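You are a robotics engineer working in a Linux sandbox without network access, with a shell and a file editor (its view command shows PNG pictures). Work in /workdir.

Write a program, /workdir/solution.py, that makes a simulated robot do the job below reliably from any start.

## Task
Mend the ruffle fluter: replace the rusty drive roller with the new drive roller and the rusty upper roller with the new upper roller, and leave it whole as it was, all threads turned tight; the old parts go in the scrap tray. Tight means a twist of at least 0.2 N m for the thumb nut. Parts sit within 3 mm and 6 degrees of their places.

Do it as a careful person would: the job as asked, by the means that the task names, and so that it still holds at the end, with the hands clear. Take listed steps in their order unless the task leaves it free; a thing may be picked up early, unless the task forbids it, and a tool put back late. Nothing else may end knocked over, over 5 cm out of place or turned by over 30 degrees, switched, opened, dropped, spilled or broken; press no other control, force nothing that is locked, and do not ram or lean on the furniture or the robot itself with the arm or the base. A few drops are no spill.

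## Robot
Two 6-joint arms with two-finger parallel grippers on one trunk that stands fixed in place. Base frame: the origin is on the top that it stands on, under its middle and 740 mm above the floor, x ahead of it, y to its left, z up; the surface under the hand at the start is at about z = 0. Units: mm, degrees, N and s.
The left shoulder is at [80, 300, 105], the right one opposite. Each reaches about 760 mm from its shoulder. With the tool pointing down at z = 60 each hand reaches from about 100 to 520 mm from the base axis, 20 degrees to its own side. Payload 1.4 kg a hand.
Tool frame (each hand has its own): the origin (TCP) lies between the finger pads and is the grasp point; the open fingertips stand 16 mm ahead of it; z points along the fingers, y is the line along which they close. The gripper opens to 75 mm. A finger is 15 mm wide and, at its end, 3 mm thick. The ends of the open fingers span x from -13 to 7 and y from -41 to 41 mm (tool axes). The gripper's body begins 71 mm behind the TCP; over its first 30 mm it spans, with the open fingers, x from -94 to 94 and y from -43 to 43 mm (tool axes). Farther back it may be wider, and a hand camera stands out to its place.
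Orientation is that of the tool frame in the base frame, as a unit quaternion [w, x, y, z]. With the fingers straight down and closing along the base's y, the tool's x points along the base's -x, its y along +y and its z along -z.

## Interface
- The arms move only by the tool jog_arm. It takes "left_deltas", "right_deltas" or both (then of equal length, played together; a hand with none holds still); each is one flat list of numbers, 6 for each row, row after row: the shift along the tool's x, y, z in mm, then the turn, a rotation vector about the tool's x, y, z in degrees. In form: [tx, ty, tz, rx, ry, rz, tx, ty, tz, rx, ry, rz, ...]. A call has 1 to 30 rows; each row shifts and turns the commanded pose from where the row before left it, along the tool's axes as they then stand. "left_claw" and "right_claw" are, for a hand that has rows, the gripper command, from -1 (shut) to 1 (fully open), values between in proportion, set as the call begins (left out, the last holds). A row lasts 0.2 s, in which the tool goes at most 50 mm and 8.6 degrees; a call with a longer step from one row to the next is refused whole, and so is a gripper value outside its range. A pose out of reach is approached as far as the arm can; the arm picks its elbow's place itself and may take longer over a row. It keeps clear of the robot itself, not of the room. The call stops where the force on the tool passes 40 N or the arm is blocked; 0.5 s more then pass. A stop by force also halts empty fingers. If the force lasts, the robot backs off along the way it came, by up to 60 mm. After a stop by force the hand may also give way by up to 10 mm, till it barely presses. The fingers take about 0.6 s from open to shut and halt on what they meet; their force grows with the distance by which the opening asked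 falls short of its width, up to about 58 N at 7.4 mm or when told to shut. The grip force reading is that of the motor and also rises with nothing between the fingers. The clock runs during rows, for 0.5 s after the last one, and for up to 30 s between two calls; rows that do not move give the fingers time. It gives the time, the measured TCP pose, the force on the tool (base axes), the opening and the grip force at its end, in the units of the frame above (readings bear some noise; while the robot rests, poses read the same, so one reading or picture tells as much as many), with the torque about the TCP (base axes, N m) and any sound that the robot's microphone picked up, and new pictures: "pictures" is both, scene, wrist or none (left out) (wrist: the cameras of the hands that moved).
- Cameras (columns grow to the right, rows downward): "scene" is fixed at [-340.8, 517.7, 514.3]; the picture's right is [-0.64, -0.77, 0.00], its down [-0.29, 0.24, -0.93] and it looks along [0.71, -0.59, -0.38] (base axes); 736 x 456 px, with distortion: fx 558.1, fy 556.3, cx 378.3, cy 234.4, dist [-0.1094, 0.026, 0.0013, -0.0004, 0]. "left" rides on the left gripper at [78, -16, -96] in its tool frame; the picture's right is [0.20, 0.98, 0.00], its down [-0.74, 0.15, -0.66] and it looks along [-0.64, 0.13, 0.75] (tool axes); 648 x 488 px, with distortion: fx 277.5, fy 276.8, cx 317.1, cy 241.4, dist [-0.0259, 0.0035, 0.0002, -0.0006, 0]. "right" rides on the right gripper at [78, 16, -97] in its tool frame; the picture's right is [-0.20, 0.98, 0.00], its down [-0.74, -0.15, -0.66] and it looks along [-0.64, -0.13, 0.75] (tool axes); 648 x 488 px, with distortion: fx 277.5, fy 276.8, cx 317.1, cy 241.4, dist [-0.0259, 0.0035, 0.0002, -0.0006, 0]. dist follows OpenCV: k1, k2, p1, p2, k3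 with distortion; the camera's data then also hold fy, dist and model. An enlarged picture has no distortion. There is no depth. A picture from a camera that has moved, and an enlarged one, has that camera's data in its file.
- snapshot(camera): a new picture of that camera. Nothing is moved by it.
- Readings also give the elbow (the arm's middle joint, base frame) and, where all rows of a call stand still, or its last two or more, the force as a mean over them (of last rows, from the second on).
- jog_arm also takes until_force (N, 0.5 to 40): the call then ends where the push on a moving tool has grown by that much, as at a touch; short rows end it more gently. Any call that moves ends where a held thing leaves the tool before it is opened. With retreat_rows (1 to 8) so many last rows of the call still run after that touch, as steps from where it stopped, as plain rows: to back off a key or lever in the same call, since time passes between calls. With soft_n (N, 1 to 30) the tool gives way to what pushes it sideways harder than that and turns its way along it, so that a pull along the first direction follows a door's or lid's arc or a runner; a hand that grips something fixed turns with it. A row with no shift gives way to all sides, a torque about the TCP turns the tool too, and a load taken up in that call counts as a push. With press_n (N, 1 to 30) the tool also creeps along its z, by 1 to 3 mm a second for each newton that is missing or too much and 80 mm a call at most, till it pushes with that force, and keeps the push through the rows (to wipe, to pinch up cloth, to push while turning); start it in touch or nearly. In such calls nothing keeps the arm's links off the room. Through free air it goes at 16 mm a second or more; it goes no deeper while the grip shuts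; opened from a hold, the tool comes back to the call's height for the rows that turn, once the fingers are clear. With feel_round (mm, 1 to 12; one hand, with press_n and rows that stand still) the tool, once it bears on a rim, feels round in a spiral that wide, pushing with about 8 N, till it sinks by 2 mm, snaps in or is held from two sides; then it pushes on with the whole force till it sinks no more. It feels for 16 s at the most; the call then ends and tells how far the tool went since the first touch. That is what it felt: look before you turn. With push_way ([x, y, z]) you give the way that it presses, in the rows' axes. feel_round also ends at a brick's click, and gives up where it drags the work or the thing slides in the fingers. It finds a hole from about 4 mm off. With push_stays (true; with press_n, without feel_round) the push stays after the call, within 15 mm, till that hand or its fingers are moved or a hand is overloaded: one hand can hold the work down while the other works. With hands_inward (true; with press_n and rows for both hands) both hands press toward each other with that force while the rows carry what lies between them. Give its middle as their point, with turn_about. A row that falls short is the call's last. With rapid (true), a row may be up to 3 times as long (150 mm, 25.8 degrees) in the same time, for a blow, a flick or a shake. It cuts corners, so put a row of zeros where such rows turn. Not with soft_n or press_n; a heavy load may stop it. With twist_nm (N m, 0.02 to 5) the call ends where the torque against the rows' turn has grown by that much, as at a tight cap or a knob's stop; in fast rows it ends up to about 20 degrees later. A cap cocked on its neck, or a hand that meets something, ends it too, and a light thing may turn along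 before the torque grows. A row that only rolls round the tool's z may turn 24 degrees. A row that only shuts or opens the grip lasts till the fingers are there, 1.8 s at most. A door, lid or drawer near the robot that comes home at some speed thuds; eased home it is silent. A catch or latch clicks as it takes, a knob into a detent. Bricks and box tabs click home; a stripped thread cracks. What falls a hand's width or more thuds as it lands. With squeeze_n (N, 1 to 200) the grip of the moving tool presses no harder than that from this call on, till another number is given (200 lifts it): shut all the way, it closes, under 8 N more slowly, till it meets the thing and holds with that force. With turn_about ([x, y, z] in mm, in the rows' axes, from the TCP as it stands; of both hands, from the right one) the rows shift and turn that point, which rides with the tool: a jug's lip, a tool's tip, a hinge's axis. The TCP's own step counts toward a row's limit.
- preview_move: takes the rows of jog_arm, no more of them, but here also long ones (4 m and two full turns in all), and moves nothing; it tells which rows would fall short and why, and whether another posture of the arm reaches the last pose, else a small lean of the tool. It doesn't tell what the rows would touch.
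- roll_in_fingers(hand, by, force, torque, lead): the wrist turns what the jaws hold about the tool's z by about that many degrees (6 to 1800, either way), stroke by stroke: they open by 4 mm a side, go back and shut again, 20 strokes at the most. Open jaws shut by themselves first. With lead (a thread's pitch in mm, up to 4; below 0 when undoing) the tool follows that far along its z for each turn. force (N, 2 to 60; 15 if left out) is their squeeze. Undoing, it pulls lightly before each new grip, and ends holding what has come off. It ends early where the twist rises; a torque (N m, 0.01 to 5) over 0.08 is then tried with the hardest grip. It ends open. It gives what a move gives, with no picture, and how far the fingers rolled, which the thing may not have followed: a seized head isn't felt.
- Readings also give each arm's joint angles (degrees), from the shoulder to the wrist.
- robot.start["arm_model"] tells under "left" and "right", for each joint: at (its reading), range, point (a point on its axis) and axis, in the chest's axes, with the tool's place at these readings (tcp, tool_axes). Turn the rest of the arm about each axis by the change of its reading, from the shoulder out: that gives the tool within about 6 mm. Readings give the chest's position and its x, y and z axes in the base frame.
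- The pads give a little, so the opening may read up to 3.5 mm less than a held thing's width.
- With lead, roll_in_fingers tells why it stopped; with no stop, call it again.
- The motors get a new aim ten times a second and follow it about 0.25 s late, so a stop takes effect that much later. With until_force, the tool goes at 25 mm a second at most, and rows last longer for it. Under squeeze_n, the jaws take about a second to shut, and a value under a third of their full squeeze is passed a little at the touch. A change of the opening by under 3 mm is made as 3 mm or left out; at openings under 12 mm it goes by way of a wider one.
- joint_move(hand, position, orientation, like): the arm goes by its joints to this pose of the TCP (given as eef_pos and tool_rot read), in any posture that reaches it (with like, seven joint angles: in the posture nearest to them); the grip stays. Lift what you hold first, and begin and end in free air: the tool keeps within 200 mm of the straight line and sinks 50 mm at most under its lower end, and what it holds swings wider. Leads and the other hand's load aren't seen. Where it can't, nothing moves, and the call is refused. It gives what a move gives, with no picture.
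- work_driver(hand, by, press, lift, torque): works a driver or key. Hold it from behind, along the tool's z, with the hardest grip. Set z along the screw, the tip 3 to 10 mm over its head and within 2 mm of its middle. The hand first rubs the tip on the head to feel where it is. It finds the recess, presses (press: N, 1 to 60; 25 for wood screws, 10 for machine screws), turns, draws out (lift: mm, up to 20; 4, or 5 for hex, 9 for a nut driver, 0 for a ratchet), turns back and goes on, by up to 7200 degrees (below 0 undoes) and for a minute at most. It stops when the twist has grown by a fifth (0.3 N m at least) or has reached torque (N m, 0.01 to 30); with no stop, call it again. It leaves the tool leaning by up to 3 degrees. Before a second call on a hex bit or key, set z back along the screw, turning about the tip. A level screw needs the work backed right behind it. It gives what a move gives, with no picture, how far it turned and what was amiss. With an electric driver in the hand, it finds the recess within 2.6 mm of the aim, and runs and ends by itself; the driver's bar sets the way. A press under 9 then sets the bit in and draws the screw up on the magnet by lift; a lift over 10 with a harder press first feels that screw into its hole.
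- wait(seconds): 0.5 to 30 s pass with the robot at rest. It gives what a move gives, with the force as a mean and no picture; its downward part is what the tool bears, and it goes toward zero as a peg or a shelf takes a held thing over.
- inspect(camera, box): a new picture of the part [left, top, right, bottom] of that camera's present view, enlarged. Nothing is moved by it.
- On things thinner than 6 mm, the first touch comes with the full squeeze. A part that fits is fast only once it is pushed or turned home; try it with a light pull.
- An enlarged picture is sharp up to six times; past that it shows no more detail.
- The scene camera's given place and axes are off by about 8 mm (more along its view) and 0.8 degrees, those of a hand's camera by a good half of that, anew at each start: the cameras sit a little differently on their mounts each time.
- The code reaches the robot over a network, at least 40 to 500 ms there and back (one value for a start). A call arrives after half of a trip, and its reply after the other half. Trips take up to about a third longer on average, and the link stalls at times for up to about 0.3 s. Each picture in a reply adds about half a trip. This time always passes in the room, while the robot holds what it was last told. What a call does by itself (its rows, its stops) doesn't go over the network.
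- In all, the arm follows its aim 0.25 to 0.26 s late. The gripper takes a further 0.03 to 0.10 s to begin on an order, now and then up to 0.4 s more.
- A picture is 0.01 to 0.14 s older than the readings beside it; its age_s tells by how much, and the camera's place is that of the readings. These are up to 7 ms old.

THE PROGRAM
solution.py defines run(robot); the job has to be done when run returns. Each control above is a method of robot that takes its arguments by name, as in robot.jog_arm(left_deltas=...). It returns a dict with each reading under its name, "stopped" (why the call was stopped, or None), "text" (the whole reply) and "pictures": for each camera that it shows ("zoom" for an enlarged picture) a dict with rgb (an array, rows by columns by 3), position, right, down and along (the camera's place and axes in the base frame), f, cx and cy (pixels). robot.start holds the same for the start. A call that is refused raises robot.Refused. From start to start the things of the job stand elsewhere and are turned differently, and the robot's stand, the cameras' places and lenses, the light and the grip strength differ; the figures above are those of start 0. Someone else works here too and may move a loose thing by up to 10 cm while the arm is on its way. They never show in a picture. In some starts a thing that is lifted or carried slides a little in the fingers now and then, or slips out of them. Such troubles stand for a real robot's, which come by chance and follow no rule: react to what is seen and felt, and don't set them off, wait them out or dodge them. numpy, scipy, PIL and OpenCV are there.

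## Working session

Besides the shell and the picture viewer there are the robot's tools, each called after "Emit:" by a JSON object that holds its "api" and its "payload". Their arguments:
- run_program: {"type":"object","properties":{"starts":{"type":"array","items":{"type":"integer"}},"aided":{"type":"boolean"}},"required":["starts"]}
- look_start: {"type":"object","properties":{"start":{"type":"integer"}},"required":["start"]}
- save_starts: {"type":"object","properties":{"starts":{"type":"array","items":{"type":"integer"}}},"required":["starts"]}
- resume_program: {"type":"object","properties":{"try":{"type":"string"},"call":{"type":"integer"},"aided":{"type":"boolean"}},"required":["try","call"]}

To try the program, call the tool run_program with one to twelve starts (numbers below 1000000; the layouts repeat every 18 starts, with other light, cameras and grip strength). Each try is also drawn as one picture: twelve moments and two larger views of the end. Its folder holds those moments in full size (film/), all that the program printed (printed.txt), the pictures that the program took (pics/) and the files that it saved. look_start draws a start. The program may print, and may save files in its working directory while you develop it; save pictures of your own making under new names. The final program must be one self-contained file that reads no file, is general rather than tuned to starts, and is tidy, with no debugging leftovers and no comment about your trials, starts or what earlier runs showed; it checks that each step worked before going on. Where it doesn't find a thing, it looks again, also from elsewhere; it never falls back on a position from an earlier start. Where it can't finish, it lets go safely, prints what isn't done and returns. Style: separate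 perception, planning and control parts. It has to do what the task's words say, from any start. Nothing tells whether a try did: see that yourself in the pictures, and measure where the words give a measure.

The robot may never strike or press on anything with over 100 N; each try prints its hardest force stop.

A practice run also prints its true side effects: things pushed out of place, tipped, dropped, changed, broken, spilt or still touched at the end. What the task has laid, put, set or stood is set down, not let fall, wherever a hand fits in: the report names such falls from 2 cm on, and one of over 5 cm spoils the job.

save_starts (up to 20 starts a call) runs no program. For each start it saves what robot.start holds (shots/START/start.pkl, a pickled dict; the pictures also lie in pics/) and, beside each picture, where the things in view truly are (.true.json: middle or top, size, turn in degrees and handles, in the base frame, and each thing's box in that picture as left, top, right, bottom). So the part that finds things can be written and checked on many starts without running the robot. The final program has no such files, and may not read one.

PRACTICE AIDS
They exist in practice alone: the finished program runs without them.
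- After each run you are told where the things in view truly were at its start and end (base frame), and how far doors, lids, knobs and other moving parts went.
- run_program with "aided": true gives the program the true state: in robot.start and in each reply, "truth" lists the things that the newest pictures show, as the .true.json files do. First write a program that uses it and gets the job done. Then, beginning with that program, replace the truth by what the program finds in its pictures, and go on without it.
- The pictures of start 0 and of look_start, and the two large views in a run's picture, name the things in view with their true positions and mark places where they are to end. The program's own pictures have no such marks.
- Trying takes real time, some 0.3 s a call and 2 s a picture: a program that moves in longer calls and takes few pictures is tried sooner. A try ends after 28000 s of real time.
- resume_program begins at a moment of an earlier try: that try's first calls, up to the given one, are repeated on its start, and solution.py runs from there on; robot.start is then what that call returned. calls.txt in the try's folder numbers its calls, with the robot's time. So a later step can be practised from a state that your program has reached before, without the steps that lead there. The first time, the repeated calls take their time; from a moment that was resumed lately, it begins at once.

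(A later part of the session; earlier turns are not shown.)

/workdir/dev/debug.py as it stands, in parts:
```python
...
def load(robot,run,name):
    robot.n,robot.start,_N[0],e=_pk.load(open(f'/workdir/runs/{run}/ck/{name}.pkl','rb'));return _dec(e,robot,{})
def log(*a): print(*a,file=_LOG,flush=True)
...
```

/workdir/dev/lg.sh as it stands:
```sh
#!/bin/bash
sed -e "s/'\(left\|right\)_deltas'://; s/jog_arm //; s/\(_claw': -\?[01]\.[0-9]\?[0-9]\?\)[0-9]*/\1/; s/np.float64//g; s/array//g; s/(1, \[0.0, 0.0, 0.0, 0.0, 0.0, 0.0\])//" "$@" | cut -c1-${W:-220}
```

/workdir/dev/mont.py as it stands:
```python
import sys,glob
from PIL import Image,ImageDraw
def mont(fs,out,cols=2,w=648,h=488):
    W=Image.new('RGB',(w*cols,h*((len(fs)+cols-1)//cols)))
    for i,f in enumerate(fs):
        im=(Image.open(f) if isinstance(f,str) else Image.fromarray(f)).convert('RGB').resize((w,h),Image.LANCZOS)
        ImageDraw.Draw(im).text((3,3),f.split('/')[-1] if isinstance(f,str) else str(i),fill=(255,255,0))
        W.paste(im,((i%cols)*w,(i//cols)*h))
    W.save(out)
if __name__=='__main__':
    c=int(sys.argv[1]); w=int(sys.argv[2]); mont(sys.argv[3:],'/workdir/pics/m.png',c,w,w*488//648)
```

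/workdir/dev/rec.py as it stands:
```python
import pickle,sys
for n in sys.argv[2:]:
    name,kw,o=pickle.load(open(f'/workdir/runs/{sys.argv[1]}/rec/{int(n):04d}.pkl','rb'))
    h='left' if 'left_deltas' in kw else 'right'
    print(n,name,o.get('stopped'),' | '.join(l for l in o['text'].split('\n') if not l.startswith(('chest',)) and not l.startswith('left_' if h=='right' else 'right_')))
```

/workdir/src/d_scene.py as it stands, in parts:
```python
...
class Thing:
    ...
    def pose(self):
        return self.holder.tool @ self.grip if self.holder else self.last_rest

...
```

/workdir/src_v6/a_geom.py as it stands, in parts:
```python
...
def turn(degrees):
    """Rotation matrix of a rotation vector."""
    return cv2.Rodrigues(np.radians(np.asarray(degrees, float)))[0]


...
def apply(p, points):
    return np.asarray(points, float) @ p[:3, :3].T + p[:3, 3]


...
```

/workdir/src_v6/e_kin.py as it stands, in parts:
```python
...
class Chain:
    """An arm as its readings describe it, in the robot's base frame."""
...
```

Emit:
{"api": "run_program", "payload": {"starts": [76,77,78,79,80,81,82,83,84,85,86,87], "aided": true}}

```text
start 76: the program ran to its end; ended at 1263 s after 593 calls; force stops 0; side effects: none; picture: runs/031_start76/film.png
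truly, at the start (base frame, mm): new drive roller middle [353.0, 344.0, 35.0], turned 171.0 degrees; new upper roller middle [434.0, 341.0, 35.0], turned 171.0 degrees; fluter yoke middle [310.0, 50.0, 101.0], turned -90.0 degrees; thumb nut middle [289.0, 124.0, 112.0], turned -90.0 degrees; thumb nut middle [331.0, -24.0, 112.0], turned -90.0 degrees; rusty drive roller middle [310.0, 40.0, 52.0], turned 179.0 degrees; rusty upper roller middle [310.0, 50.0, 80.0], turned -177.0 degrees; scrap tray top [310.0, -240.0, 4.0], turned -90.0 degrees; roller cradle middle [393.0, 348.0, 19.0], turned -99.0 degrees; scrap tray middle [310.0, -240.0, 15.0], turned -90.0 degrees; fabric remnant middle [345.0, -560.0, 15.0], turned -93.0 degrees; leaflet middle [616.0, -63.0, 133.0], turned -83.0 degrees; fabric remnant middle [625.0, -560.0, 15.0], turned -87.0 degrees; fabric remnant middle [345.0, 660.0, 15.0], turned -88.0 degrees; fabric remnant middle [625.0, 660.0, 15.0], turned -91.0 degrees
truly, at the end (base frame, mm): new drive roller middle [310.0, 41.0, 52.0], turned -180.0 degrees; new upper roller middle [310.0, 50.0, 80.0], turned 0.0 degrees; fluter yoke middle [311.0, 50.0, 101.0], turned -90.0 degrees; thumb nut middle [152.0, -128.0, 17.0], turned -154.0 degrees; rusty drive roller middle [272.0, -234.0, 22.0], turned 165.0 degrees; rusty upper roller middle [338.0, -249.0, 18.0], turned -15.0 degrees; scrap tray top [310.0, -240.0, 4.0], turned -90.0 degrees; roller cradle middle [393.0, 348.0, 19.0], turned -99.0 degrees; fabric remnant middle [345.0, -560.0, 15.0], turned -93.0 degrees; scrap tray middle [310.0, -240.0, 15.0], turned -90.0 degrees; fabric remnant middle [345.0, 660.0, 15.0], turned -88.0 degrees; notions box middle [80.0, -622.0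, 60.0], turned -180.0 degrees; notions box middle [80.0, 722.0, 60.0], turned 0.0 degrees; fabric remnant middle [625.0, -560.0, 15.0], turned -87.0 degrees
Stopped: no hand can take the left thumb nut where it has to go. Not done: screw on the left thumb nut; screw on the right thumb nut; check the work.

start 77: the program ran to its end; ended at 1668 s after 808 calls; force stops 0; side effects: none; picture: runs/031_start77/film.png
truly, at the start (base frame, mm): new drive roller middle [223.0, 221.0, 35.0], turned -145.0 degrees; new upper roller middle [284.0, 274.0, 35.0], turned -145.0 degrees; fluter yoke middle [260.0, -50.0, 101.0], turned -90.0 degrees; thumb nut middle [239.0, 24.0, 112.0], turned -90.0 degrees; thumb nut middle [281.0, -124.0, 112.0], turned -90.0 degrees; rusty drive roller middle [260.0, -60.0, 52.0], turned 179.0 degrees; rusty upper roller middle [260.0, -50.0, 80.0], turned -177.0 degrees; scrap tray top [260.0, -340.0, 4.0], turned -90.0 degrees; roller cradle middle [250.0, 251.0, 19.0], turned -55.0 degrees; scrap tray middle [260.0, -340.0, 15.0], turned -90.0 degrees; fabric remnant middle [295.0, 560.0, 15.0], turned -88.0 degrees; leaflet middle [573.0, -31.0, 133.0], turned -104.0 degrees; fabric remnant middle [575.0, 560.0, 15.0], turned -91.0 degrees; fabric remnant middle [295.0, -660.0, 15.0], turned -93.0 degrees; fabric remnant middle [575.0, -660.0, 15.0], turned -87.0 degrees
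truly, at the end (base frame, mm): new drive roller middle [260.0, -60.0, 52.0], turned 180.0 degrees; new upper roller middle [260.0, -50.0, 80.0], turned -180.0 degrees; fluter yoke middle [259.0, -50.0, 101.0], turned -90.0 degrees; thumb nut middle [239.0, 24.0, 112.0], turned 159.0 degrees; thumb nut middle [281.0, -124.0, 112.0], turned 146.0 degrees; rusty drive roller middle [225.0, -334.0, 22.0], turned -27.0 degrees; rusty upper roller middle [294.0, -350.0, 18.0], turned 165.0 degrees; scrap tray top [260.0, -340.0, 4.0], turned -90.0 degrees; scrap tray middle [260.0, -340.0, 15.0], turned -90.0 degrees; roller cradle middle [249.0, 251.0, 19.0], turned -56.0 degrees; fabric remnant middle [295.0, 560.0, 15.0], turned -88.0 degrees; fabric remnant middle [295.0, -660.0, 15.0], turned -93.0 degrees; notions box middle [30.0, 622.0, 60.0], turned 0.0 degrees; fabric remnant middle [575.0, 560.0, 15.0], turned -91.0 degrees; notions box middle [30.0, -722.0, 60.0], turned -180.0 degrees; fabric remnant middle [575.0, -660.0, 15.0], turned -87.0 degrees
The fluter is mended and the rusty rollers are in the scrap tray.

start 78: the program ran to its end; ended at 1783 s after 873 calls; force stops 0; side effects: none; picture: runs/031_start78/film.png
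truly, at the start (base frame, mm): new drive roller middle [290.0, 249.0, 35.0], turned -167.0 degrees; new upper roller middle [366.0, 277.0, 35.0], turned -167.0 degrees; fluter yoke middle [310.0, 0.0, 101.0], turned -90.0 degrees; thumb nut middle [289.0, 74.0, 112.0], turned -90.0 degrees; rusty drive roller middle [310.0, -10.0, 52.0], turned 179.0 degrees; rusty upper roller middle [310.0, 0.0, 80.0], turned -177.0 degrees; scrap tray top [310.0, -290.0, 4.0], turned -90.0 degrees; roller cradle middle [326.0, 268.0, 19.0], turned -77.0 degrees; scrap tray middle [310.0, -290.0, 15.0], turned -90.0 degrees; leaflet middle [559.0, 47.0, 133.0], turned -95.0 degrees; fabric remnant middle [345.0, 610.0, 15.0], turned -88.0 degrees; fabric remnant middle [345.0, -610.0, 15.0], turned -93.0 degrees; fabric remnant middle [625.0, 610.0, 15.0], turned -91.0 degrees; fabric remnant middle [625.0, -610.0, 15.0], turned -87.0 degrees
truly, at the end (base frame, mm): new drive roller middle [310.0, -9.0, 52.0], turned -180.0 degrees; new upper roller middle [310.0, 0.0, 80.0], turned -180.0 degrees; fluter yoke middle [309.0, 0.0, 101.0], turned -90.0 degrees; thumb nut middle [331.0, -74.0, 112.0], turned -24.0 degrees; rusty drive roller middle [301.0, -291.0, 22.0], turned 170.0 degrees; rusty upper roller middle [339.0, -300.0, 18.0], turned -15.0 degrees; scrap tray top [310.0, -290.0, 4.0], turned -90.0 degrees; scrap tray middle [310.0, -290.0, 15.0], turned -90.0 degrees; roller cradle middle [327.0, 268.0, 19.0], turned -77.0 degrees; fabric remnant middle [345.0, -610.0, 15.0], turned -93.0 degrees; fabric remnant middle [345.0, 610.0, 15.0], turned -88.0 degrees; notions box middle [80.0, 672.0, 60.0], turned 0.0 degrees; notions box middle [80.0, -672.0, 60.0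], turned -180.0 degrees; fabric remnant middle [625.0, -610.0, 15.0], turned -87.0 degrees; fabric remnant middle [625.0, 610.0, 15.0], turned -91.0 degrees
The fluter is mended and the rusty rollers are in the scrap tray.

start 79: the program ran to its end; ended at 1436 s after 786 calls; force stops 0; side effects: none; picture: runs/031_start79/film.png
truly, at the start (base frame, mm): new drive roller middle [225.0, 270.0, 35.0], turned -145.0 degrees; new upper roller middle [285.0, 324.0, 35.0], turned -145.0 degrees; fluter yoke middle [260.0, 0.0, 101.0], turned -90.0 degrees; thumb nut middle [239.0, 74.0, 112.0], turned -90.0 degrees; thumb nut middle [281.0, -74.0, 112.0], turned -90.0 degrees; rusty drive roller middle [260.0, -10.0, 52.0], turned 179.0 degrees; rusty upper roller middle [260.0, 0.0, 80.0], turned -177.0 degrees; scrap tray top [260.0, -290.0, 4.0], turned -90.0 degrees; roller cradle middle [252.0, 300.0, 19.0], turned -55.0 degrees; scrap tray middle [260.0, -290.0, 15.0], turned -90.0 degrees; leaflet middle [539.0, 108.0, 133.0], turned -91.0 degrees; fabric remnant middle [295.0, 610.0, 15.0], turned -88.0 degrees; fabric remnant middle [295.0, -610.0, 15.0], turned -93.0 degrees; fabric remnant middle [575.0, -610.0, 15.0], turned -87.0 degrees; fabric remnant middle [575.0, 610.0, 15.0], turned -91.0 degrees
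truly, at the end (base frame, mm): new drive roller middle [260.0, -9.0, 52.0], turned -180.0 degrees; new upper roller middle [260.0, 1.0, 80.0], turned 180.0 degrees; fluter yoke middle [260.0, -1.0, 101.0], turned -91.0 degrees; thumb nut middle [239.0, 74.0, 112.0], turned 176.0 degrees; thumb nut middle [281.0, -74.0, 112.0], turned 51.0 degrees; rusty drive roller middle [229.0, -285.0, 22.0], turned -175.0 degrees; rusty upper roller middle [293.0, -303.0, 18.0], turned 165.0 degrees; scrap tray top [260.0, -290.0, 4.0], turned -90.0 degrees; roller cradle middle [249.0, 299.0, 19.0], turned -56.0 degrees; scrap tray middle [260.0, -290.0, 15.0], turned -90.0 degrees; fabric remnant middle [295.0, -610.0, 15.0], turned -93.0 degrees; fabric remnant middle [295.0, 610.0, 15.0], turned -88.0 degrees; notions box middle [30.0, -672.0, 60.0], turned -180.0 degrees; fabric remnant middle [575.0, -610.0, 15.0], turned -87.0 degrees; leaflet middle [539.0, 108.0, 133.0], turned -91.0 degrees; fabric remnant middle [575.0, 610.0, 15.0], turned -91.0 degrees
The fluter is mended and the rusty rollers are in the scrap tray.

start 80: the program ran to its end; ended at 1996 s after 942 calls; force stops 0; side effects: none; picture: runs/031_start80/film.png
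truly, at the start (base frame, mm): new drive roller middle [246.0, 302.0, 35.0], turned 168.0 degrees; new upper roller middle [327.0, 294.0, 35.0], turned 168.0 degrees; fluter yoke middle [310.0, 0.0, 101.0], turned -90.0 degrees; thumb nut middle [289.0, 74.0, 112.0], turned -90.0 degrees; thumb nut middle [331.0, -74.0, 112.0], turned -90.0 degrees; rusty drive roller middle [310.0, -10.0, 52.0], turned 179.0 degrees; rusty upper roller middle [310.0, 0.0, 80.0], turned -177.0 degrees; scrap tray top [310.0, -290.0, 4.0], turned -90.0 degrees; scrap tray middle [310.0, -290.0, 15.0], turned -90.0 degrees; roller cradle middle [287.0, 303.0, 19.0], turned -102.0 degrees; leaflet middle [591.0, -121.0, 133.0], turned -103.0 degrees; fabric remnant middle [345.0, 610.0, 15.0], turned -88.0 degrees; fabric remnant middle [345.0, -610.0, 15.0], turned -93.0 degrees; fabric remnant middle [625.0, 610.0, 15.0], turned -91.0 degrees; fabric remnant middle [625.0, -610.0, 15.0], turned -87.0 degrees
truly, at the end (base frame, mm): new drive roller middle [310.0, -10.0, 52.0], turned 180.0 degrees; new upper roller middle [310.0, 0.0, 80.0], turned 0.0 degrees; fluter yoke middle [310.0, 0.0, 101.0], turned -91.0 degrees; thumb nut middle [289.0, 74.0, 112.0], turned -72.0 degrees; thumb nut middle [331.0, -74.0, 112.0], turned 138.0 degrees; rusty drive roller middle [273.0, -282.0, 22.0], turned -24.0 degrees; rusty upper roller middle [340.0, -300.0, 18.0], turned 165.0 degrees; scrap tray top [310.0, -290.0, 4.0], turned -90.0 degrees; roller cradle middle [286.0, 303.0, 19.0], turned -102.0 degrees; scrap tray middle [310.0, -290.0, 15.0], turned -90.0 degrees; fabric remnant middle [345.0, -610.0, 15.0], turned -93.0 degrees; fabric remnant middle [345.0, 610.0, 15.0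], turned -88.0 degrees; notions box middle [80.0, 672.0, 60.0], turned 0.0 degrees; notions box middle [80.0, -672.0, 60.0], turned -180.0 degrees; leaflet middle [591.0, -121.0, 133.0], turned -103.0 degrees; fabric remnant middle [625.0, -610.0, 15.0], turned -87.0 degrees
The fluter is mended and the rusty rollers are in the scrap tray.

start 81: the program ran to its end; ended at 1367 s after 683 calls; force stops 0; side effects: none; picture: runs/031_start81/film.png
truly, at the start (base frame, mm): new drive roller middle [205.0, 201.0, 35.0], turned -156.0 degrees; new upper roller middle [274.0, 242.0, 35.0], turned -156.0 degrees; fluter yoke middle [310.0, 0.0, 101.0], turned -90.0 degrees; thumb nut middle [289.0, 74.0, 112.0], turned -90.0 degrees; thumb nut middle [331.0, -74.0, 112.0], turned -90.0 degrees; rusty drive roller middle [310.0, -10.0, 52.0], turned 179.0 degrees; rusty upper roller middle [310.0, 0.0, 80.0], turned -177.0 degrees; scrap tray top [310.0, -290.0, 4.0], turned -90.0 degrees; scrap tray middle [310.0, -290.0, 15.0], turned -90.0 degrees; roller cradle middle [237.0, 226.0, 19.0], turned -66.0 degrees; leaflet middle [567.0, 99.0, 133.0], turned -79.0 degrees; fabric remnant middle [345.0, 610.0, 15.0], turned -88.0 degrees; fabric remnant middle [345.0, -610.0, 15.0], turned -93.0 degrees; fabric remnant middle [625.0, 610.0, 15.0], turned -91.0 degrees; fabric remnant middle [625.0, -610.0, 15.0], turned -87.0 degrees
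truly, at the end (base frame, mm): new drive roller middle [310.0, -10.0, 52.0], turned 180.0 degrees; new upper roller middle [310.0, 1.0, 80.0], turned -180.0 degrees; fluter yoke middle [310.0, -1.0, 101.0], turned -90.0 degrees; thumb nut middle [289.0, 74.0, 112.0], turned -119.0 degrees; thumb nut middle [331.0, -74.0, 112.0], turned -120.0 degrees; rusty drive roller middle [277.0, -283.0, 22.0], turned -28.0 degrees; rusty upper roller middle [341.0, -298.0, 18.0], turned 165.0 degrees; scrap tray top [310.0, -290.0, 4.0], turned -90.0 degrees; scrap tray middle [310.0, -290.0, 15.0], turned -90.0 degrees; roller cradle middle [237.0, 226.0, 19.0], turned -66.0 degrees; fabric remnant middle [345.0, 610.0, 15.0], turned -88.0 degrees; fabric remnant middle [345.0, -610.0, 15.0], turned -93.0 degrees; notions box middle [80.0, -672.0, 60.0], turned -180.0 degrees; notions box middle [80.0, 672.0, 60.0], turned 0.0 degrees; leaflet middle [567.0, 99.0, 133.0], turned -79.0 degrees; fabric remnant middle [625.0, 610.0, 15.0], turned -91.0 degrees
The fluter is mended and the rusty rollers are in the scrap tray.

start 82: the program ran to its end; ended at 1577 s after 823 calls; force stops 0; side effects: none; picture: runs/031_start82/film.png
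truly, at the start (base frame, mm): new drive roller middle [274.0, 308.0, 35.0], turned 180.0 degrees; new upper roller middle [354.0, 317.0, 35.0], turned 180.0 degrees; fluter yoke middle [260.0, 50.0, 101.0], turned -90.0 degrees; thumb nut middle [239.0, 124.0, 112.0], turned -90.0 degrees; thumb nut middle [281.0, -24.0, 112.0], turned -90.0 degrees; rusty drive roller middle [260.0, 40.0, 52.0], turned 179.0 degrees; rusty upper roller middle [260.0, 50.0, 80.0], turned -177.0 degrees; scrap tray top [260.0, -240.0, 4.0], turned -90.0 degrees; roller cradle middle [313.0, 317.0, 19.0], turned -90.0 degrees; scrap tray middle [260.0, -240.0, 15.0], turned -90.0 degrees; leaflet middle [551.0, 125.0, 133.0], turned -95.0 degrees; fabric remnant middle [295.0, -560.0, 15.0], turned -93.0 degrees; fabric remnant middle [575.0, -560.0, 15.0], turned -87.0 degrees; fabric remnant middle [295.0, 660.0, 15.0], turned -88.0 degrees; fabric remnant middle [575.0, 660.0, 15.0], turned -91.0 degrees
truly, at the end (base frame, mm): new drive roller middle [260.0, 41.0, 52.0], turned 180.0 degrees; new upper roller middle [260.0, 50.0, 80.0], turned 0.0 degrees; fluter yoke middle [261.0, 50.0, 101.0], turned -90.0 degrees; thumb nut middle [239.0, 124.0, 112.0], turned -137.0 degrees; thumb nut middle [281.0, -24.0, 112.0], turned -65.0 degrees; rusty drive roller middle [233.0, -237.0, 22.0], turned 167.0 degrees; rusty upper roller middle [289.0, -252.0, 18.0], turned -15.0 degrees; scrap tray top [260.0, -241.0, 4.0], turned -90.0 degrees; roller cradle middle [311.0, 317.0, 19.0], turned -90.0 degrees; fabric remnant middle [295.0, -560.0, 15.0], turned -93.0 degrees; scrap tray middle [260.0, -241.0, 15.0], turned -90.0 degrees; fabric remnant middle [295.0, 660.0,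 15.0], turned -88.0 degrees; notions box middle [30.0, -622.0, 60.0], turned -180.0 degrees; fabric remnant middle [575.0, -560.0, 15.0], turned -87.0 degrees; leaflet middle [551.0, 125.0, 133.0], turned -95.0 degrees; notions box middle [30.0, 722.0, 60.0], turned 0.0 degrees
The fluter is mended and the rusty rollers are in the scrap tray.

start 83: the program ran to its end; ended at 1264 s after 743 calls; force stops 0; side effects: none; picture: runs/031_start83/film.png
truly, at the start (base frame, mm): new drive roller middle [268.0, 269.0, 35.0], turned 173.0 degrees; new upper roller middle [349.0, 269.0, 35.0], turned 173.0 degrees; fluter yoke middle [310.0, 0.0, 101.0], turned -90.0 degrees; thumb nut middle [289.0, 74.0, 112.0], turned -90.0 degrees; thumb nut middle [331.0, -74.0, 112.0], turned -90.0 degrees; rusty drive roller middle [310.0, -10.0, 52.0], turned 179.0 degrees; rusty upper roller middle [310.0, 0.0, 80.0], turned -177.0 degrees; scrap tray top [310.0, -290.0, 4.0], turned -90.0 degrees; roller cradle middle [308.0, 274.0, 19.0], turned -97.0 degrees; scrap tray middle [310.0, -290.0, 15.0], turned -90.0 degrees; leaflet middle [623.0, -44.0, 133.0], turned -103.0 degrees; fabric remnant middle [345.0, 610.0, 15.0], turned -88.0 degrees; fabric remnant middle [345.0, -610.0, 15.0], turned -93.0 degrees; fabric remnant middle [625.0, -610.0, 15.0], turned -87.0 degrees; fabric remnant middle [625.0, 610.0, 15.0], turned -91.0 degrees
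truly, at the end (base frame, mm): new drive roller middle [310.0, -9.0, 52.0], turned -180.0 degrees; new upper roller middle [310.0, 1.0, 80.0], turned 0.0 degrees; fluter yoke middle [310.0, 1.0, 101.0], turned -91.0 degrees; thumb nut middle [289.0, 74.0, 112.0], turned -41.0 degrees; rusty drive roller middle [282.0, -285.0, 22.0], turned 176.0 degrees; rusty upper roller middle [343.0, -300.0, 18.0], turned -15.0 degrees; scrap tray top [310.0, -290.0, 4.0], turned -90.0 degrees; scrap tray middle [310.0, -290.0, 15.0], turned -90.0 degrees; roller cradle middle [308.0, 274.0, 19.0], turned -97.0 degrees; fabric remnant middle [345.0, 610.0, 15.0], turned -88.0 degrees; fabric remnant middle [345.0, -610.0, 15.0], turned -93.0 degrees; notions box middle [80.0, 672.0, 60.0], turned 0.0 degrees; notions box middle [80.0, -672.0, 60.0], turned -180.0 degrees; fabric remnant middle [625.0, -610.0, 15.0], turned -87.0 degrees
The fluter is mended and the rusty rollers are in the scrap tray.

start 84: the program ran to its end; ended at 1652 s after 885 calls; force stops 0; side effects: none; picture: runs/031_start84/film.png
truly, at the start (base frame, mm): new drive roller middle [252.0, 326.0, 35.0], turned 169.0 degrees; new upper roller middle [333.0, 321.0, 35.0], turned 169.0 degrees; fluter yoke middle [260.0, 50.0, 101.0], turned -90.0 degrees; thumb nut middle [239.0, 124.0, 112.0], turned -90.0 degrees; thumb nut middle [281.0, -24.0, 112.0], turned -90.0 degrees; rusty drive roller middle [260.0, 40.0, 52.0], turned 179.0 degrees; rusty upper roller middle [260.0, 50.0, 80.0], turned -177.0 degrees; roller cradle middle [293.0, 328.0, 19.0], turned -101.0 degrees; scrap tray middle [260.0, -240.0, 15.0], turned -90.0 degrees; leaflet middle [576.0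, 114.0, 133.0], turned -95.0 degrees; fabric remnant middle [295.0, -560.0, 15.0], turned -93.0 degrees; fabric remnant middle [575.0, -560.0, 15.0], turned -87.0 degrees; fabric remnant middle [295.0, 660.0, 15.0], turned -88.0 degrees; fabric remnant middle [575.0, 660.0, 15.0], turned -91.0 degrees
truly, at the end (base frame, mm): new drive roller middle [260.0, 41.0, 52.0], turned -180.0 degrees; new upper roller middle [260.0, 51.0, 80.0], turned 180.0 degrees; fluter yoke middle [259.0, 51.0, 101.0], turned -90.0 degrees; thumb nut middle [239.0, 124.0, 112.0], turned -137.0 degrees; thumb nut middle [281.0, -24.0, 112.0], turned -113.0 degrees; rusty drive roller middle [236.0, -236.0, 22.0], turned 177.0 degrees; rusty upper roller middle [292.0, -253.0, 18.0], turned 165.0 degrees; scrap tray top [260.0, -240.0, 4.0], turned -90.0 degrees; roller cradle middle [292.0, 329.0, 19.0], turned -101.0 degrees; fabric remnant middle [295.0, -560.0, 15.0], turned -93.0 degrees; scrap tray middle [260.0, -240.0, 15.0], turned -90.0 degrees; fabric remnant middle [295.0, 660.0, 15.0], turned -88.0 degrees; notions box middle [30.0, -622.0, 60.0], turned -180.0 degrees; fabric remnant middle [575.0, -560.0, 15.0], turned -87.0 degrees; notions box middle [30.0, 722.0, 60.0], turned 0.0 degrees; leaflet middle [582.0, 113.0, 133.0], turned -95.0 degrees
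The fluter is mended and the rusty rollers are in the scrap tray.

start 85: the program ran to its end; ended at 3166 s after 1401 calls; force stops 1, the hardest at 40 N; side effects: none; picture: runs/031_start85/film.png
truly, at the start (base frame, mm): new drive roller middle [256.0, 240.0, 35.0], turned -159.0 degrees; new upper roller middle [327.0, 277.0, 35.0], turned -159.0 degrees; fluter yoke middle [310.0, 0.0, 101.0], turned -90.0 degrees; thumb nut middle [289.0, 74.0, 112.0], turned -90.0 degrees; rusty drive roller middle [310.0, -10.0, 52.0], turned 179.0 degrees; rusty upper roller middle [310.0, 0.0, 80.0], turned -177.0 degrees; scrap tray top [310.0, -290.0, 4.0], turned -90.0 degrees; scrap tray middle [310.0, -290.0, 15.0], turned -90.0 degrees; roller cradle middle [289.0, 263.0, 19.0], turned -69.0 degrees; leaflet middle [605.0, 92.0, 133.0], turned -84.0 degrees; fabric remnant middle [345.0, 610.0, 15.0], turned -88.0 degrees; fabric remnant middle [345.0, -610.0, 15.0], turned -93.0 degrees; fabric remnant middle [625.0, 610.0, 15.0], turned -91.0 degrees; fabric remnant middle [625.0, -610.0, 15.0], turned -87.0 degrees
truly, at the end (base frame, mm): new drive roller middle [310.0, -11.0, 52.0], turned -180.0 degrees; new upper roller middle [310.0, 1.0, 80.0], turned 180.0 degrees; fluter yoke middle [311.0, 0.0, 101.0], turned -90.0 degrees; thumb nut middle [289.0, 74.0, 112.0], turned -119.0 degrees; thumb nut middle [331.0, -74.0, 112.0], turned -94.0 degrees; rusty drive roller middle [273.0, -281.0, 22.0], turned -24.0 degrees; rusty upper roller middle [343.0, -300.0, 18.0], turned 165.0 degrees; scrap tray top [310.0, -290.0, 4.0], turned -90.0 degrees; scrap tray middle [310.0, -290.0, 15.0], turned -90.0 degrees; roller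 cradle middle [288.0, 263.0, 19.0], turned -69.0 degrees; fabric remnant middle [345.0, -610.0, 15.0], turned -93.0 degrees; fabric remnant middle [345.0, 610.0, 15.0], turned -88.0 degrees; notions box middle [80.0, -672.0, 60.0], turned -180.0 degrees; notions box middle [80.0, 672.0, 60.0], turned 0.0 degrees; fabric remnant middle [625.0, 610.0, 15.0], turned -91.0 degrees; fabric remnant middle [625.0, -610.0, 15.0], turned -87.0 degrees
The fluter is mended and the rusty rollers are in the scrap tray.

start 86: the program ran to its end; ended at 1148 s after 672 calls; force stops 0; side effects: fluter old idler was dropped, not set down; picture: runs/031_start86/film.png
truly, at the start (base frame, mm): new drive roller middle [253.0, 248.0, 35.0], turned 163.0 degrees; new upper roller middle [333.0, 234.0, 35.0], turned 163.0 degrees; fluter yoke middle [310.0, 0.0, 101.0], turned -90.0 degrees; thumb nut middle [289.0, 74.0, 112.0], turned -90.0 degrees; thumb nut middle [331.0, -74.0, 112.0], turned -90.0 degrees; rusty drive roller middle [310.0, -10.0, 52.0], turned 179.0 degrees; rusty upper roller middle [310.0, 0.0, 80.0], turned -177.0 degrees; scrap tray top [310.0, -290.0, 4.0], turned -90.0 degrees; scrap tray middle [310.0, -290.0, 15.0], turned -90.0 degrees; roller cradle middle [294.0, 246.0, 19.0], turned -107.0 degrees; fabric remnant middle [345.0, 610.0, 15.0], turned -88.0 degrees; fabric remnant middle [345.0, -610.0, 15.0], turned -93.0 degrees; leaflet middle [601.0, 17.0, 133.0], turned -100.0 degrees; fabric remnant middle [625.0, 610.0, 15.0], turned -91.0 degrees; fabric remnant middle [625.0, -610.0, 15.0], turned -87.0 degrees
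truly, at the end (base frame, mm): new drive roller middle [310.0, -10.0, 52.0], turned 180.0 degrees; new upper roller middle [310.0, 0.0, 80.0], turned 0.0 degrees; fluter yoke middle [310.0, 1.0, 101.0], turned -90.0 degrees; thumb nut middle [289.0, 74.0, 112.0], turned 178.0 degrees; rusty drive roller middle [286.0, -286.0, 22.0], turned 173.0 degrees; rusty upper roller middle [393.0, -257.0, 18.0], turned -9.0 degrees; scrap tray top [310.0, -290.0, 4.0], turned -90.0 degrees; scrap tray middle [310.0, -290.0, 15.0], turned -90.0 degrees; roller cradle middle [293.0, 246.0, 19.0], turned -107.0 degrees; fabric remnant middle [345.0, -610.0, 15.0], turned -93.0 degrees; fabric remnant middle [345.0, 610.0, 15.0], turned -88.0 degrees; notions box middle [80.0, 672.0, 60.0], turned 0.0 degrees; notions box middle [80.0, -672.0, 60.0], turned -180.0 degrees; fabric remnant middle [625.0, -610.0, 15.0], turned -87.0 degrees
The fluter is mended and the rusty rollers are in the scrap tray.

start 87: the program ran to its end; ended at 1068 s after 660 calls; force stops 0; side effects: none; picture: runs/031_start87/film.png
truly, at the start (base frame, mm): new drive roller middle [269.0, 290.0, 35.0], turned -175.0 degrees; new upper roller middle [348.0, 307.0, 35.0], turned -175.0 degrees; fluter yoke middle [310.0, 50.0, 101.0], turned -90.0 degrees; thumb nut middle [289.0, 124.0, 112.0], turned -90.0 degrees; thumb nut middle [331.0, -24.0, 112.0], turned -90.0 degrees; rusty drive roller middle [310.0, 40.0, 52.0], turned 179.0 degrees; rusty upper roller middle [310.0, 50.0, 80.0], turned -177.0 degrees; scrap tray top [310.0, -240.0, 4.0], turned -90.0 degrees; roller cradle middle [308.0, 304.0, 19.0], turned -85.0 degrees; scrap tray middle [310.0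, -240.0, 15.0], turned -90.0 degrees; leaflet middle [584.0, -74.0, 133.0], turned -75.0 degrees; fabric remnant middle [345.0, -560.0, 15.0], turned -93.0 degrees; fabric remnant middle [625.0, -560.0, 15.0], turned -87.0 degrees; fabric remnant middle [345.0, 660.0, 15.0], turned -88.0 degrees; fabric remnant middle [625.0, 660.0, 15.0], turned -91.0 degrees
truly, at the end (base frame, mm): new drive roller middle [310.0, 41.0, 52.0], turned -180.0 degrees; new upper roller middle [310.0, 51.0, 80.0], turned -180.0 degrees; fluter yoke middle [310.0, 51.0, 101.0], turned -90.0 degrees; thumb nut middle [289.0, 124.0, 112.0], turned -119.0 degrees; thumb nut middle [331.0, -24.0, 112.0], turned 160.0 degrees; rusty drive roller middle [274.0, -231.0, 22.0], turned -26.0 degrees; rusty upper roller middle [339.0, -249.0, 18.0], turned 165.0 degrees; scrap tray top [310.0, -240.0, 4.0], turned -90.0 degrees; roller cradle middle [307.0, 303.0, 19.0], turned -85.0 degrees; scrap tray middle [310.0, -240.0, 15.0], turned -90.0 degrees; fabric remnant middle [345.0, -560.0, 15.0], turned -93.0 degrees; fabric remnant middle [345.0, 660.0, 15.0], turned -88.0 degrees; notions box middle [80.0, -622.0, 60.0], turned -180.0 degrees; fabric remnant middle [625.0, -560.0, 15.0], turned -87.0 degrees; leaflet middle [584.0, -74.0, 133.0], turned -75.0 degrees
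The fluter is mended and the rusty rollers are in the scrap tray.
```

```bash
cd /workdir; cat > dev/tr.sh <<'E'
#!/bin/bash
# troubles per run
for d in /workdir/runs/$1_start*; do echo "== ${d##*_}: $(grep '!!' $d/log.txt | sed 's/!! //; s/ call [0-9]*//; s/the //g; s/ [0-9]* [0-9]*$//; s/ where it has to go//; s/a part slipped.*/slip/' | uniq -c | sed 's/^ *//; s/^1 //' | tr '\n' ';' | cut -c1-${W:-420})"; done
E
chmod +x dev/tr.sh; dev/tr.sh 031
```

```text
== start76: INJECT drop 0.5;hover slip;INJECT drop 1;hover slip;reach_for left arm was held up;transfer no hand can take left thumb nut;2 reach_for left arm was held up;reach_for right arm was held up;transfer no hand can take left thumb nut;2 reach_for left arm was held up;reach_for right arm was held up;2 transfer no hand can take left thumb nut;
== start77: INJECT drop 0.1;2 hover slip;INJECT drop 1;hover slip;
== start78: INJECT drop 0;hover slip;INJECT drop 1;hover slip;reach_for right hand does not get to right thumb nut;hover slip;reach_for left arm was held up;
== start79: 2 hover slip;INJECT drop 0;hover slip;INJECT drop 0;hover slip;
== start80: INJECT drop 0.55;hover slip;INJECT drop 0.6;3 hover slip;reach_for left arm was held up;
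== start81: INJECT drop 0;hover slip;INJECT drop 0.6;hover slip;
== start82: INJECT drop 0.25;hover slip;INJECT drop 1;hover slip;
== start83: INJECT (5, 'move', 'tray', (50, -50, 10));INJECT (7, 'move', 'cradle', (-50, -60, 20));expect new drive roller is not where it was;INJECT (9, 'move', 'yoke', (-30, 80, 25));expect yoke is not where it was;
== start84: INJECT (6, 'move', 'tray', (-60, 50, -10));expect rusty drive roller is not where it was;INJECT (7, 'move', 'new_drive', (-80, -40, 20));expect new drive roller is not where it was;INJECT drop 0.8;hover slip;expect yoke is not where it was;expect right thumb nut is not where it was;
== start85: INJECT drop 0.6;hover slip;3 expect new drive roller is not where it was;seat new drive roller lies badly in hand;INJECT drop 0.7;hover slip;expect right thumb nut is not where it was;reach_for right arm was held up;
== start86: INJECT drop 0.55;hover slip;INJECT drop 1;hover slip;
== start87: INJECT drop 0;hover slip;INJECT drop 0;
```

```bash
cd /workdir; f=runs/031_start76/log.txt; L=$(grep -n 'held up' $f | head -1 | cut -d: -f1); sed -n "$((L-14)),$((L+40))p" $f | grep -v '^  fit' | W=165 dev/lg.sh | head -44; for s in 78 80 85; do grep -B4 'held up' runs/031_start$s/log.txt | grep -v '^  fit' | W=165 dev/lg.sh; done
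```

```text
  = sight left thumb nut [-257.7, -29.8, 11.4] [-254.8, -46.4, 9.8, -74.1, 56.4, 75.2]  err[-0.7, -1.8, -1.6] tilt90 
>>> pick left thumb nut ([-21.0, 74.0, 95.0, 0.0, 0.0, 0.0])
>>>> reach_for left thumb nut ([-21.0, 74.0, 95.0, 0.0, 0.0, 0.0])
  = transfer (left,[-6.9, -4.0, 29.0, -110.4, -29.6, -110.4],36.5,[-131.6, 88.4, 6.7, -45.8, 59.7, 12.8],False)
  #422 t712.6 {'left_claw': -0.02,  } -> p[301.1, 159.0, 187.5] F[-0.8, 1.1, -0.5] M[0.02, -0.05, 0.02] op37.0 g0.0  
  #423 t717.0 { (18, [-111.2, -180.8, 192.0, 23.5, 11.9, -23.3])} -> p[54.0, 31.7, 64.9] F[-0.5, -0.7, 2.4] M[0.12, 0.06, 0.02] op37.0 g0.1  
  = spot left thumb nut True [-256.6, -47.8, 13.5, -77.3, 55.8, 76.0]  err[-3.3, -3.2, 1.6] tilt90 
  #425 t718.1 { (4, [-3.8, 14.6, 38.9, -0.2, -2.7, -2.6])} -> p[54.4, 31.7, 62.3] F[1.5, -2.5, 1.8] M[0.12, 0.11, 0.03] op37.0 g0.0  left hand out of reach, approach
  RESID 11.6 n4 [  0.2   1.1   7.7 -11.6  -0.    3. ]
!! reach_for the left arm was held up call 425
>> free_hand
  #426 t719.0 { } -> p[54.0, 32.1, 62.3] F[1.0, -0.4, 1.9] M[0.08, 0.07, -0.01] op37.0 g0.1  
  #427 t719.8 {'left_claw': 0.01,  } -> p[54.0, 32.1, 62.3] F[0.3, 0.4, 1.6] M[0.05, 0.09, 0.01] op37.0 g0.1  
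  #428 t721.2 { (4, [6.1, -28.5, -58.1, -0.0, -0.4, 0.2])} -> p[53.8, 31.8, 116.8] F[0.4, 0.9, -2.5] M[-0.14, 0.01, -0.03] op37.0 g0.0  
>> screw_on left thumb nut
>>> pick left thumb nut ([-21.0, 74.0, 95.0, 0.0, 0.0, 0.0])
>>>> reach_for left thumb nut ([-21.0, 74.0, 95.0, 0.0, 0.0, 0.0])
!! transfer no hand can take the left thumb nut where it has to go call 428
>> free_hand
  #429 t724.3 { (1, [-1.3, 4.1, 9.6, 0.0, 1.2, -0.0])} -> p[54.2, 31.4, 116.8] F[-1.0, 0.5, 0.6] M[0.0, 0.07, 0.09] op37.0 g0.0  
  #430 t725.1 {'left_claw': 0.01,  } -> p[53.6, 31.3, 116.7] F[1.1, -0.6, 0.7] M[0.05, -0.01, 0.01] op37.0 g0.1  
  #431 t726.6 { (4, [4.5, -29.1, -58.5, 0.4, -7.5, -0.2])} -> p[53.7, 31.2, 172.1] F[0.4, -1.9, -1.2] M[-0.05, -0.07, -0.03] op37.0 g0.0  
>> take_stock
>>> search scrap tray [-4.4, -292.5, 0.3, -0.2, 0.0, -0.0]
>>>> look_for scrap tray right [-42.0, -314.9, 190.0, -19.1, 171.0, 1.3] 0.2
>>>>>> withdraw left
  #432 t732.8 { (27, [95.1, 466.6, -118.4, -31.8, -19.4, -73.1])} -> p[270.2, 396.7, 179.5] F[-0.5, -0.4, 0.5] M[-0.11, 0.02, -0.01] op37.0 g0.1  
  #433 t733.9 {'right_claw': 1.0,  } -> p[278.6, -406.0, 179.0] F[-0.5, -0.4, 1.0] M[0.04, 0.03, 0.01] op75.0 g0.0  
  #434 t736.5 { (10, [-12.4, 146.3, -16.9, -4.7, -6.9, -14.1])} -> p[271.5, -262.9, 192.1] F[2.7, -0.5, 1.1] M[-0.01, 0.07, 0.03] op75.0 g0.1  
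  = sight scrap tray [-0.1, -290.7, 15.9] [-0.1, -290.6, 0.5, -0.3, 0.2, -0.2]  err[-0.1, -0.5, 0.5] tilt0 
>>> search cradle [83.0, 299.0, 0.2, 0.2, 0.1, -8.8]
>>>> look_for cradle left [45.7, 310.0, 190.0, -12.5, 171.6, 0.9] 0.2
>>>>>> withdraw right
  #440 t747.2 { (11, [20.8, -145.1, 19.7, 3.8, 8.5, 12.8])} -> p[276.8, -405.3, 179.2] F[0.0, 0.4, 1.5] M[0.1, 0.0, 0.0] op75.0 g0.1  
  #441 t748.2 {'left_claw': 1.0,  } -> p[269.6, 397.3, 179.2] F[2.0, 0.4, 1.5] M[-0.02, 0.0, 0.0] op75.0 g0.1  
  #442 t749.9 { (5, [-91.9, -45.8, -0.2, 1.9, -3.8, -8.6])} -> p[358.4, 359.0, 187.6] F[-4.4, -0.7, -3.6] M[0.06, 0.05, -0.05] op75.0 g0.1  
  = anchor False
  = sight cradle [82.6, 301.2, 18.1] [82.9, 300.4, 0.1, 0.3, 0.1, -9.1]  err[-0.1, 2.3, -0.4] tilt0 
>>> search left thumb nut [-256.6, -47.8, 13.5, -77.3, 55.8, 76.0]
>>>> look_for left thumb nut right [-188.6, 27.0, 190.0, -141.1, 95.7, 12.9] 0.2
>>>>>> withdraw left
  = spot right thumb nut True [-214.8, 35.7, 6.6, -23.2, 72.4, 30.2]  err[-1.5, -1.7, 0.1] tilt75 
  #615 t1276.3 { (4, [-23.7, 1.5, 38.4, -0.5, 0.1, 2.1])} -> p[129.4, 49.7, 40.7] F[-6.1, 4.9, 12.1] M[0.18, 0.07, 0.02] op45.9 g0.0  the left forearm leant on somet
  #616 t1277.2 { (1, [-7.2, 13.3, 14.0, -4.2, 0.9, -3.6])} -> p[128.6, 49.5, 39.8] F[-13.8, 8.9, 20.7] M[0.07, 0.02, -0.02] op45.9 g0.1  the left forearm leant on so
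  RESID 3.9 n4 [-0.2  3.9  1.   0.3  0.2  0.2]
!! reach_for the left arm was held up call 616
  = spot right thumb nut True [-158.5, -153.1, 6.7, -90.8, 29.1, 118.4]  err[3.1, -2.6, 0.1] tilt74 
  #644 t1370.7 { (4, [23.0, 3.0, 35.8, 0.7, 0.9, -0.6])} -> p[143.1, -118.4, 32.2] F[-0.9, 0.3, 4.0] M[0.11, 0.01, 0.09] op45.5 g0.1  left hand out of reach, approac
  RESID 3.4 n4 [ 0.4  1.7  2.1 -3.4 -0.5  0.1]
!! reach_for the left arm was held up call 644
  = spot right thumb nut True [-93.6, -84.1, 6.5, -20.1, 73.1, 26.2]  err[-1.5, 1.3, -0.1] tilt75 
  #1101 t2643.4 { (2, [10.2, 3.6, 7.0, -0.5, 1.8, 0.9])} -> p[242.9, -77.2, 30.0] F[-1.3, -1.8, 1.6] M[-0.04, 0.0, -0.03] op37.0 g0.2 stopped in row 2 (right hand): 
  RESID 3.0 n2 [-0.5  2.1  0.8 -1.7 -3.  -1.1]
!! reach_for the right arm was held up call 1101
```

```bash
cd /workdir; python3 dev/rec.py 031_start78 615 616 | cut -c1-560; python3 dev/rec.py 031_start76 425 | cut -c1-700; python3 dev/rec.py 031_start85 1101 | cut -c1-700; grep -l 'leant' runs/0[2-3]*/log.txt | wc -l; grep -h -o '[a-z ]* leant on[^|]*' runs/0[2-3]*/log.txt | sort | uniq -c | sort -rn | head -5; grep -c 'leant' runs/0[2-3]*/log.txt | grep -v ':0'
```

```text
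615 jog_arm None time_s: 1276.3 | left_eef_pos: [129.4, 49.7, 40.7] | left_tool_rot: [-0.263, -0.266, 0.918, -0.135] | left_contact_force: [-6.1, 4.9, 12.1] | left_ft_torque: [0.18, 0.07, 0.02] | left_opening: 45.9 | left_gripper_force: 0.0 | left_joint angles: [44.7, 2.5, 0.0, 135.3, 43.6, 55.6, 76.5] | left_elbow: [82.0, 278.1, 368.8] | left joints allow a turn about the tool's z of: [210.0, -40.0] | the left forearm leant on something, up to 22 N
616 jog_arm None time_s: 1277.2 | left_eef_pos: [128.6, 49.5, 39.8] | left_tool_rot: [-0.265, -0.268, 0.917, -0.133] | left_contact_force: [-13.8, 8.9, 20.7] | left_ft_torque: [0.07, 0.02, -0.02] | left_opening: 45.9 | left_gripper_force: 0.1 | left_joint angles: [44.8, 2.7, 0.0, 135.4, 43.5, 55.6, 76.8] | left_elbow: [83.1, 277.1, 369.1] | left joints allow a turn about the tool's z of: [210.0, -40.0] | the left forearm leant on something, up to 35 N | hardest press of base, trunk or arm so far: 35 N
425 jog_arm None time_s: 718.1 | left_eef_pos: [54.4, 31.7, 62.3] | left_tool_rot: [-0.179, 0.62, 0.75, -0.144] | left_contact_force: [1.5, -2.5, 1.8] | left_ft_torque: [0.12, 0.11, 0.03] | left_opening: 37.0 | left_gripper_force: 0.0 | left_joint angles: [76.3, 15.7, 0.0, 106.2, 65.3, 64.3, -4.5] | left_elbow: [82.0, 210.9, 359.0] | left hand out of reach, approached as far as the arm can: row 1 (row 1: the arm would meet the robot's body; short by 8.0 mm and 1.0 degrees) | left joints allow a turn about the tool's z of: [10.0, 0.0]
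1101 jog_arm stopped in row 2 (right hand): the force on the tool passed its limit at 40 N (the readings are from after the stop); the commanded pose is now the measured one time_s: 2643.4 | right_eef_pos: [242.9, -77.2, 30.0] | right_tool_rot: [0.263, -0.251, 0.93, 0.057] | right_contact_force: [-1.3, -1.8, 1.6] | right_ft_torque: [-0.04, 0.0, -0.03] | right_opening: 37.0 | right_gripper_force: 0.2 | right_joint angles: [55.7, -8.5, 0.0, 137.0, 23.3, 104.2, 21.8] | right_elbow: [49.0, -315.0, 365.9] | right joints allow a turn about the tool's z of: [100.0, -150.0] | stops so far: 1, the hardest at 40 N | stopped in row 2 (right hand): the force on the tool passed its limit at 40 N (the rea
1
      1   the left forearm leant on something, up to 36 N 
      1   the left forearm leant on something, up to 35 N 
      1   the left forearm leant on something, up to 22 N
runs/031_start78/log.txt:3
```

```bash
cd /workdir/dev; cat > t41.py <<'E'
from lib import *
st=pickle.load(open('/workdir/shots/0/start.pkl','rb'))
c=Chain(st,'left')
def pts(a):
    link=np.eye(4);out=[]
    for p,ax,an in zip(c.points,c.axes,np.array(a)-c.rest):
        out.append(apply(link,p));link=link@pose(p)@pose(rotation=turn(ax*an))@pose(-p)
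    return np.array(out+[(link@c.tool)[:3,3]]).round()
print(pts([44.8,2.7,135.4,43.5,55.6,76.8]));print(pts(c.rest));print(c.axes.round(2),c.low,c.high)
E
python3 t41.py; ls ../runs/031_start78/film; grep -n 'leant' ../runs/031_start78/log.txt | cut -c1-140;  f=../runs/031_start78/log.txt; L=$(grep -n 'leant' $f | head -1 | cut -d: -f1); sed -n "$((L-9)),$((L-1))p" $f | grep -v '^  fit' | W=165 ./lg.sh
```

```text
[[ 60. 300.  64.]
 [ 74. 286. 105.]
 [ 83. 277. 369.]
 [231. 130. 226.]
 [258. 104. 151.]
 [215. 118. 123.]
 [129.  49.  40.]]
[[ 60. 300.  64.]
 [ 80. 300. 105.]
 [192. 299. 344.]
 [444. 297. 356.]
 [483. 296. 281.]
 [443. 296. 246.]
 [398. 295. 116.]]
[[ 0.    0.   -1.  ]
 [ 0.01  1.    0.  ]
 [ 0.01  1.    0.  ]
 [ 0.01  1.    0.  ]
 [ 1.   -0.01 -0.01]
 [ 0.01  0.01  1.  ]] [ -88.  -88.   25.  -88.    2. -118.] [120. 118. 155.  88. 178. 118.]
00_0s.png
01_49s.png
02_124s.png
03_179s.png
04_278s.png
05_393s.png
06_607s.png
07_844s.png
08_1049s.png
09_1269s.png
10_1577s.png
11_1783s.png
1060:  #615 t1276.3 jog_arm {'left_deltas': (4, [-23.7, 1.5, 38.4, -0.5, 0.1, 2.1])} -> p[129.4, 49.7, 40.7] F[-6.1, 4.9, 12.1] M[0.18, 0.07
1061:  #616 t1277.2 jog_arm {'left_deltas': (1, [-7.2, 13.3, 14.0, -4.2, 0.9, -3.6])} -> p[128.6, 49.5, 39.8] F[-13.8, 8.9, 20.7] M[0.07, 0.
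1065:  #617 t1278.5 jog_arm {'left_deltas': (2, [16.7, -25.5, -32.9, 8.9, -2.2, 6.6])} -> p[130.4, 49.0, 43.8] F[-4.5, 1.7, -0.1] M[-0.07, -
  = sight right thumb nut [-202.3, 46.0, 11.1] [-215.6, 36.4, 6.7, -23.5, 72.4, 30.6]  err[-2.3, -1.0, 0.1] tilt75 
>>> pick right thumb nut ([21.0, -74.0, 95.0, 0.0, 0.0, 0.0])
>>>> reach_for right thumb nut ([21.0, -74.0, 95.0, 0.0, 0.0, 0.0])
  = transfer (left,[-5.4, -0.0, 34.9, 0.0, 138.0, 0.0],45.5,[-120.0, 100.0, 0.0, 0.0, -0.0, -15.0],False)
  #612 t1269.3 {'left_claw': 0.21,  } -> p[190.1, 137.1, 188.7] F[-0.9, 0.7, -1.2] M[-0.07, -0.02, -0.05] op45.9 g0.1  
  #613 t1274.0 { (19, [-29.4, -96.4, 128.5, 18.8, 25.6, -93.3])} -> p[121.1, 59.0, 69.2] F[-3.0, -0.6, 1.6] M[0.16, 0.08, 0.03] op45.9 g0.1  
  = spot right thumb nut True [-214.8, 35.7, 6.6, -23.2, 72.4, 30.2]  err[-1.5, -1.7, 0.1] tilt75 
```

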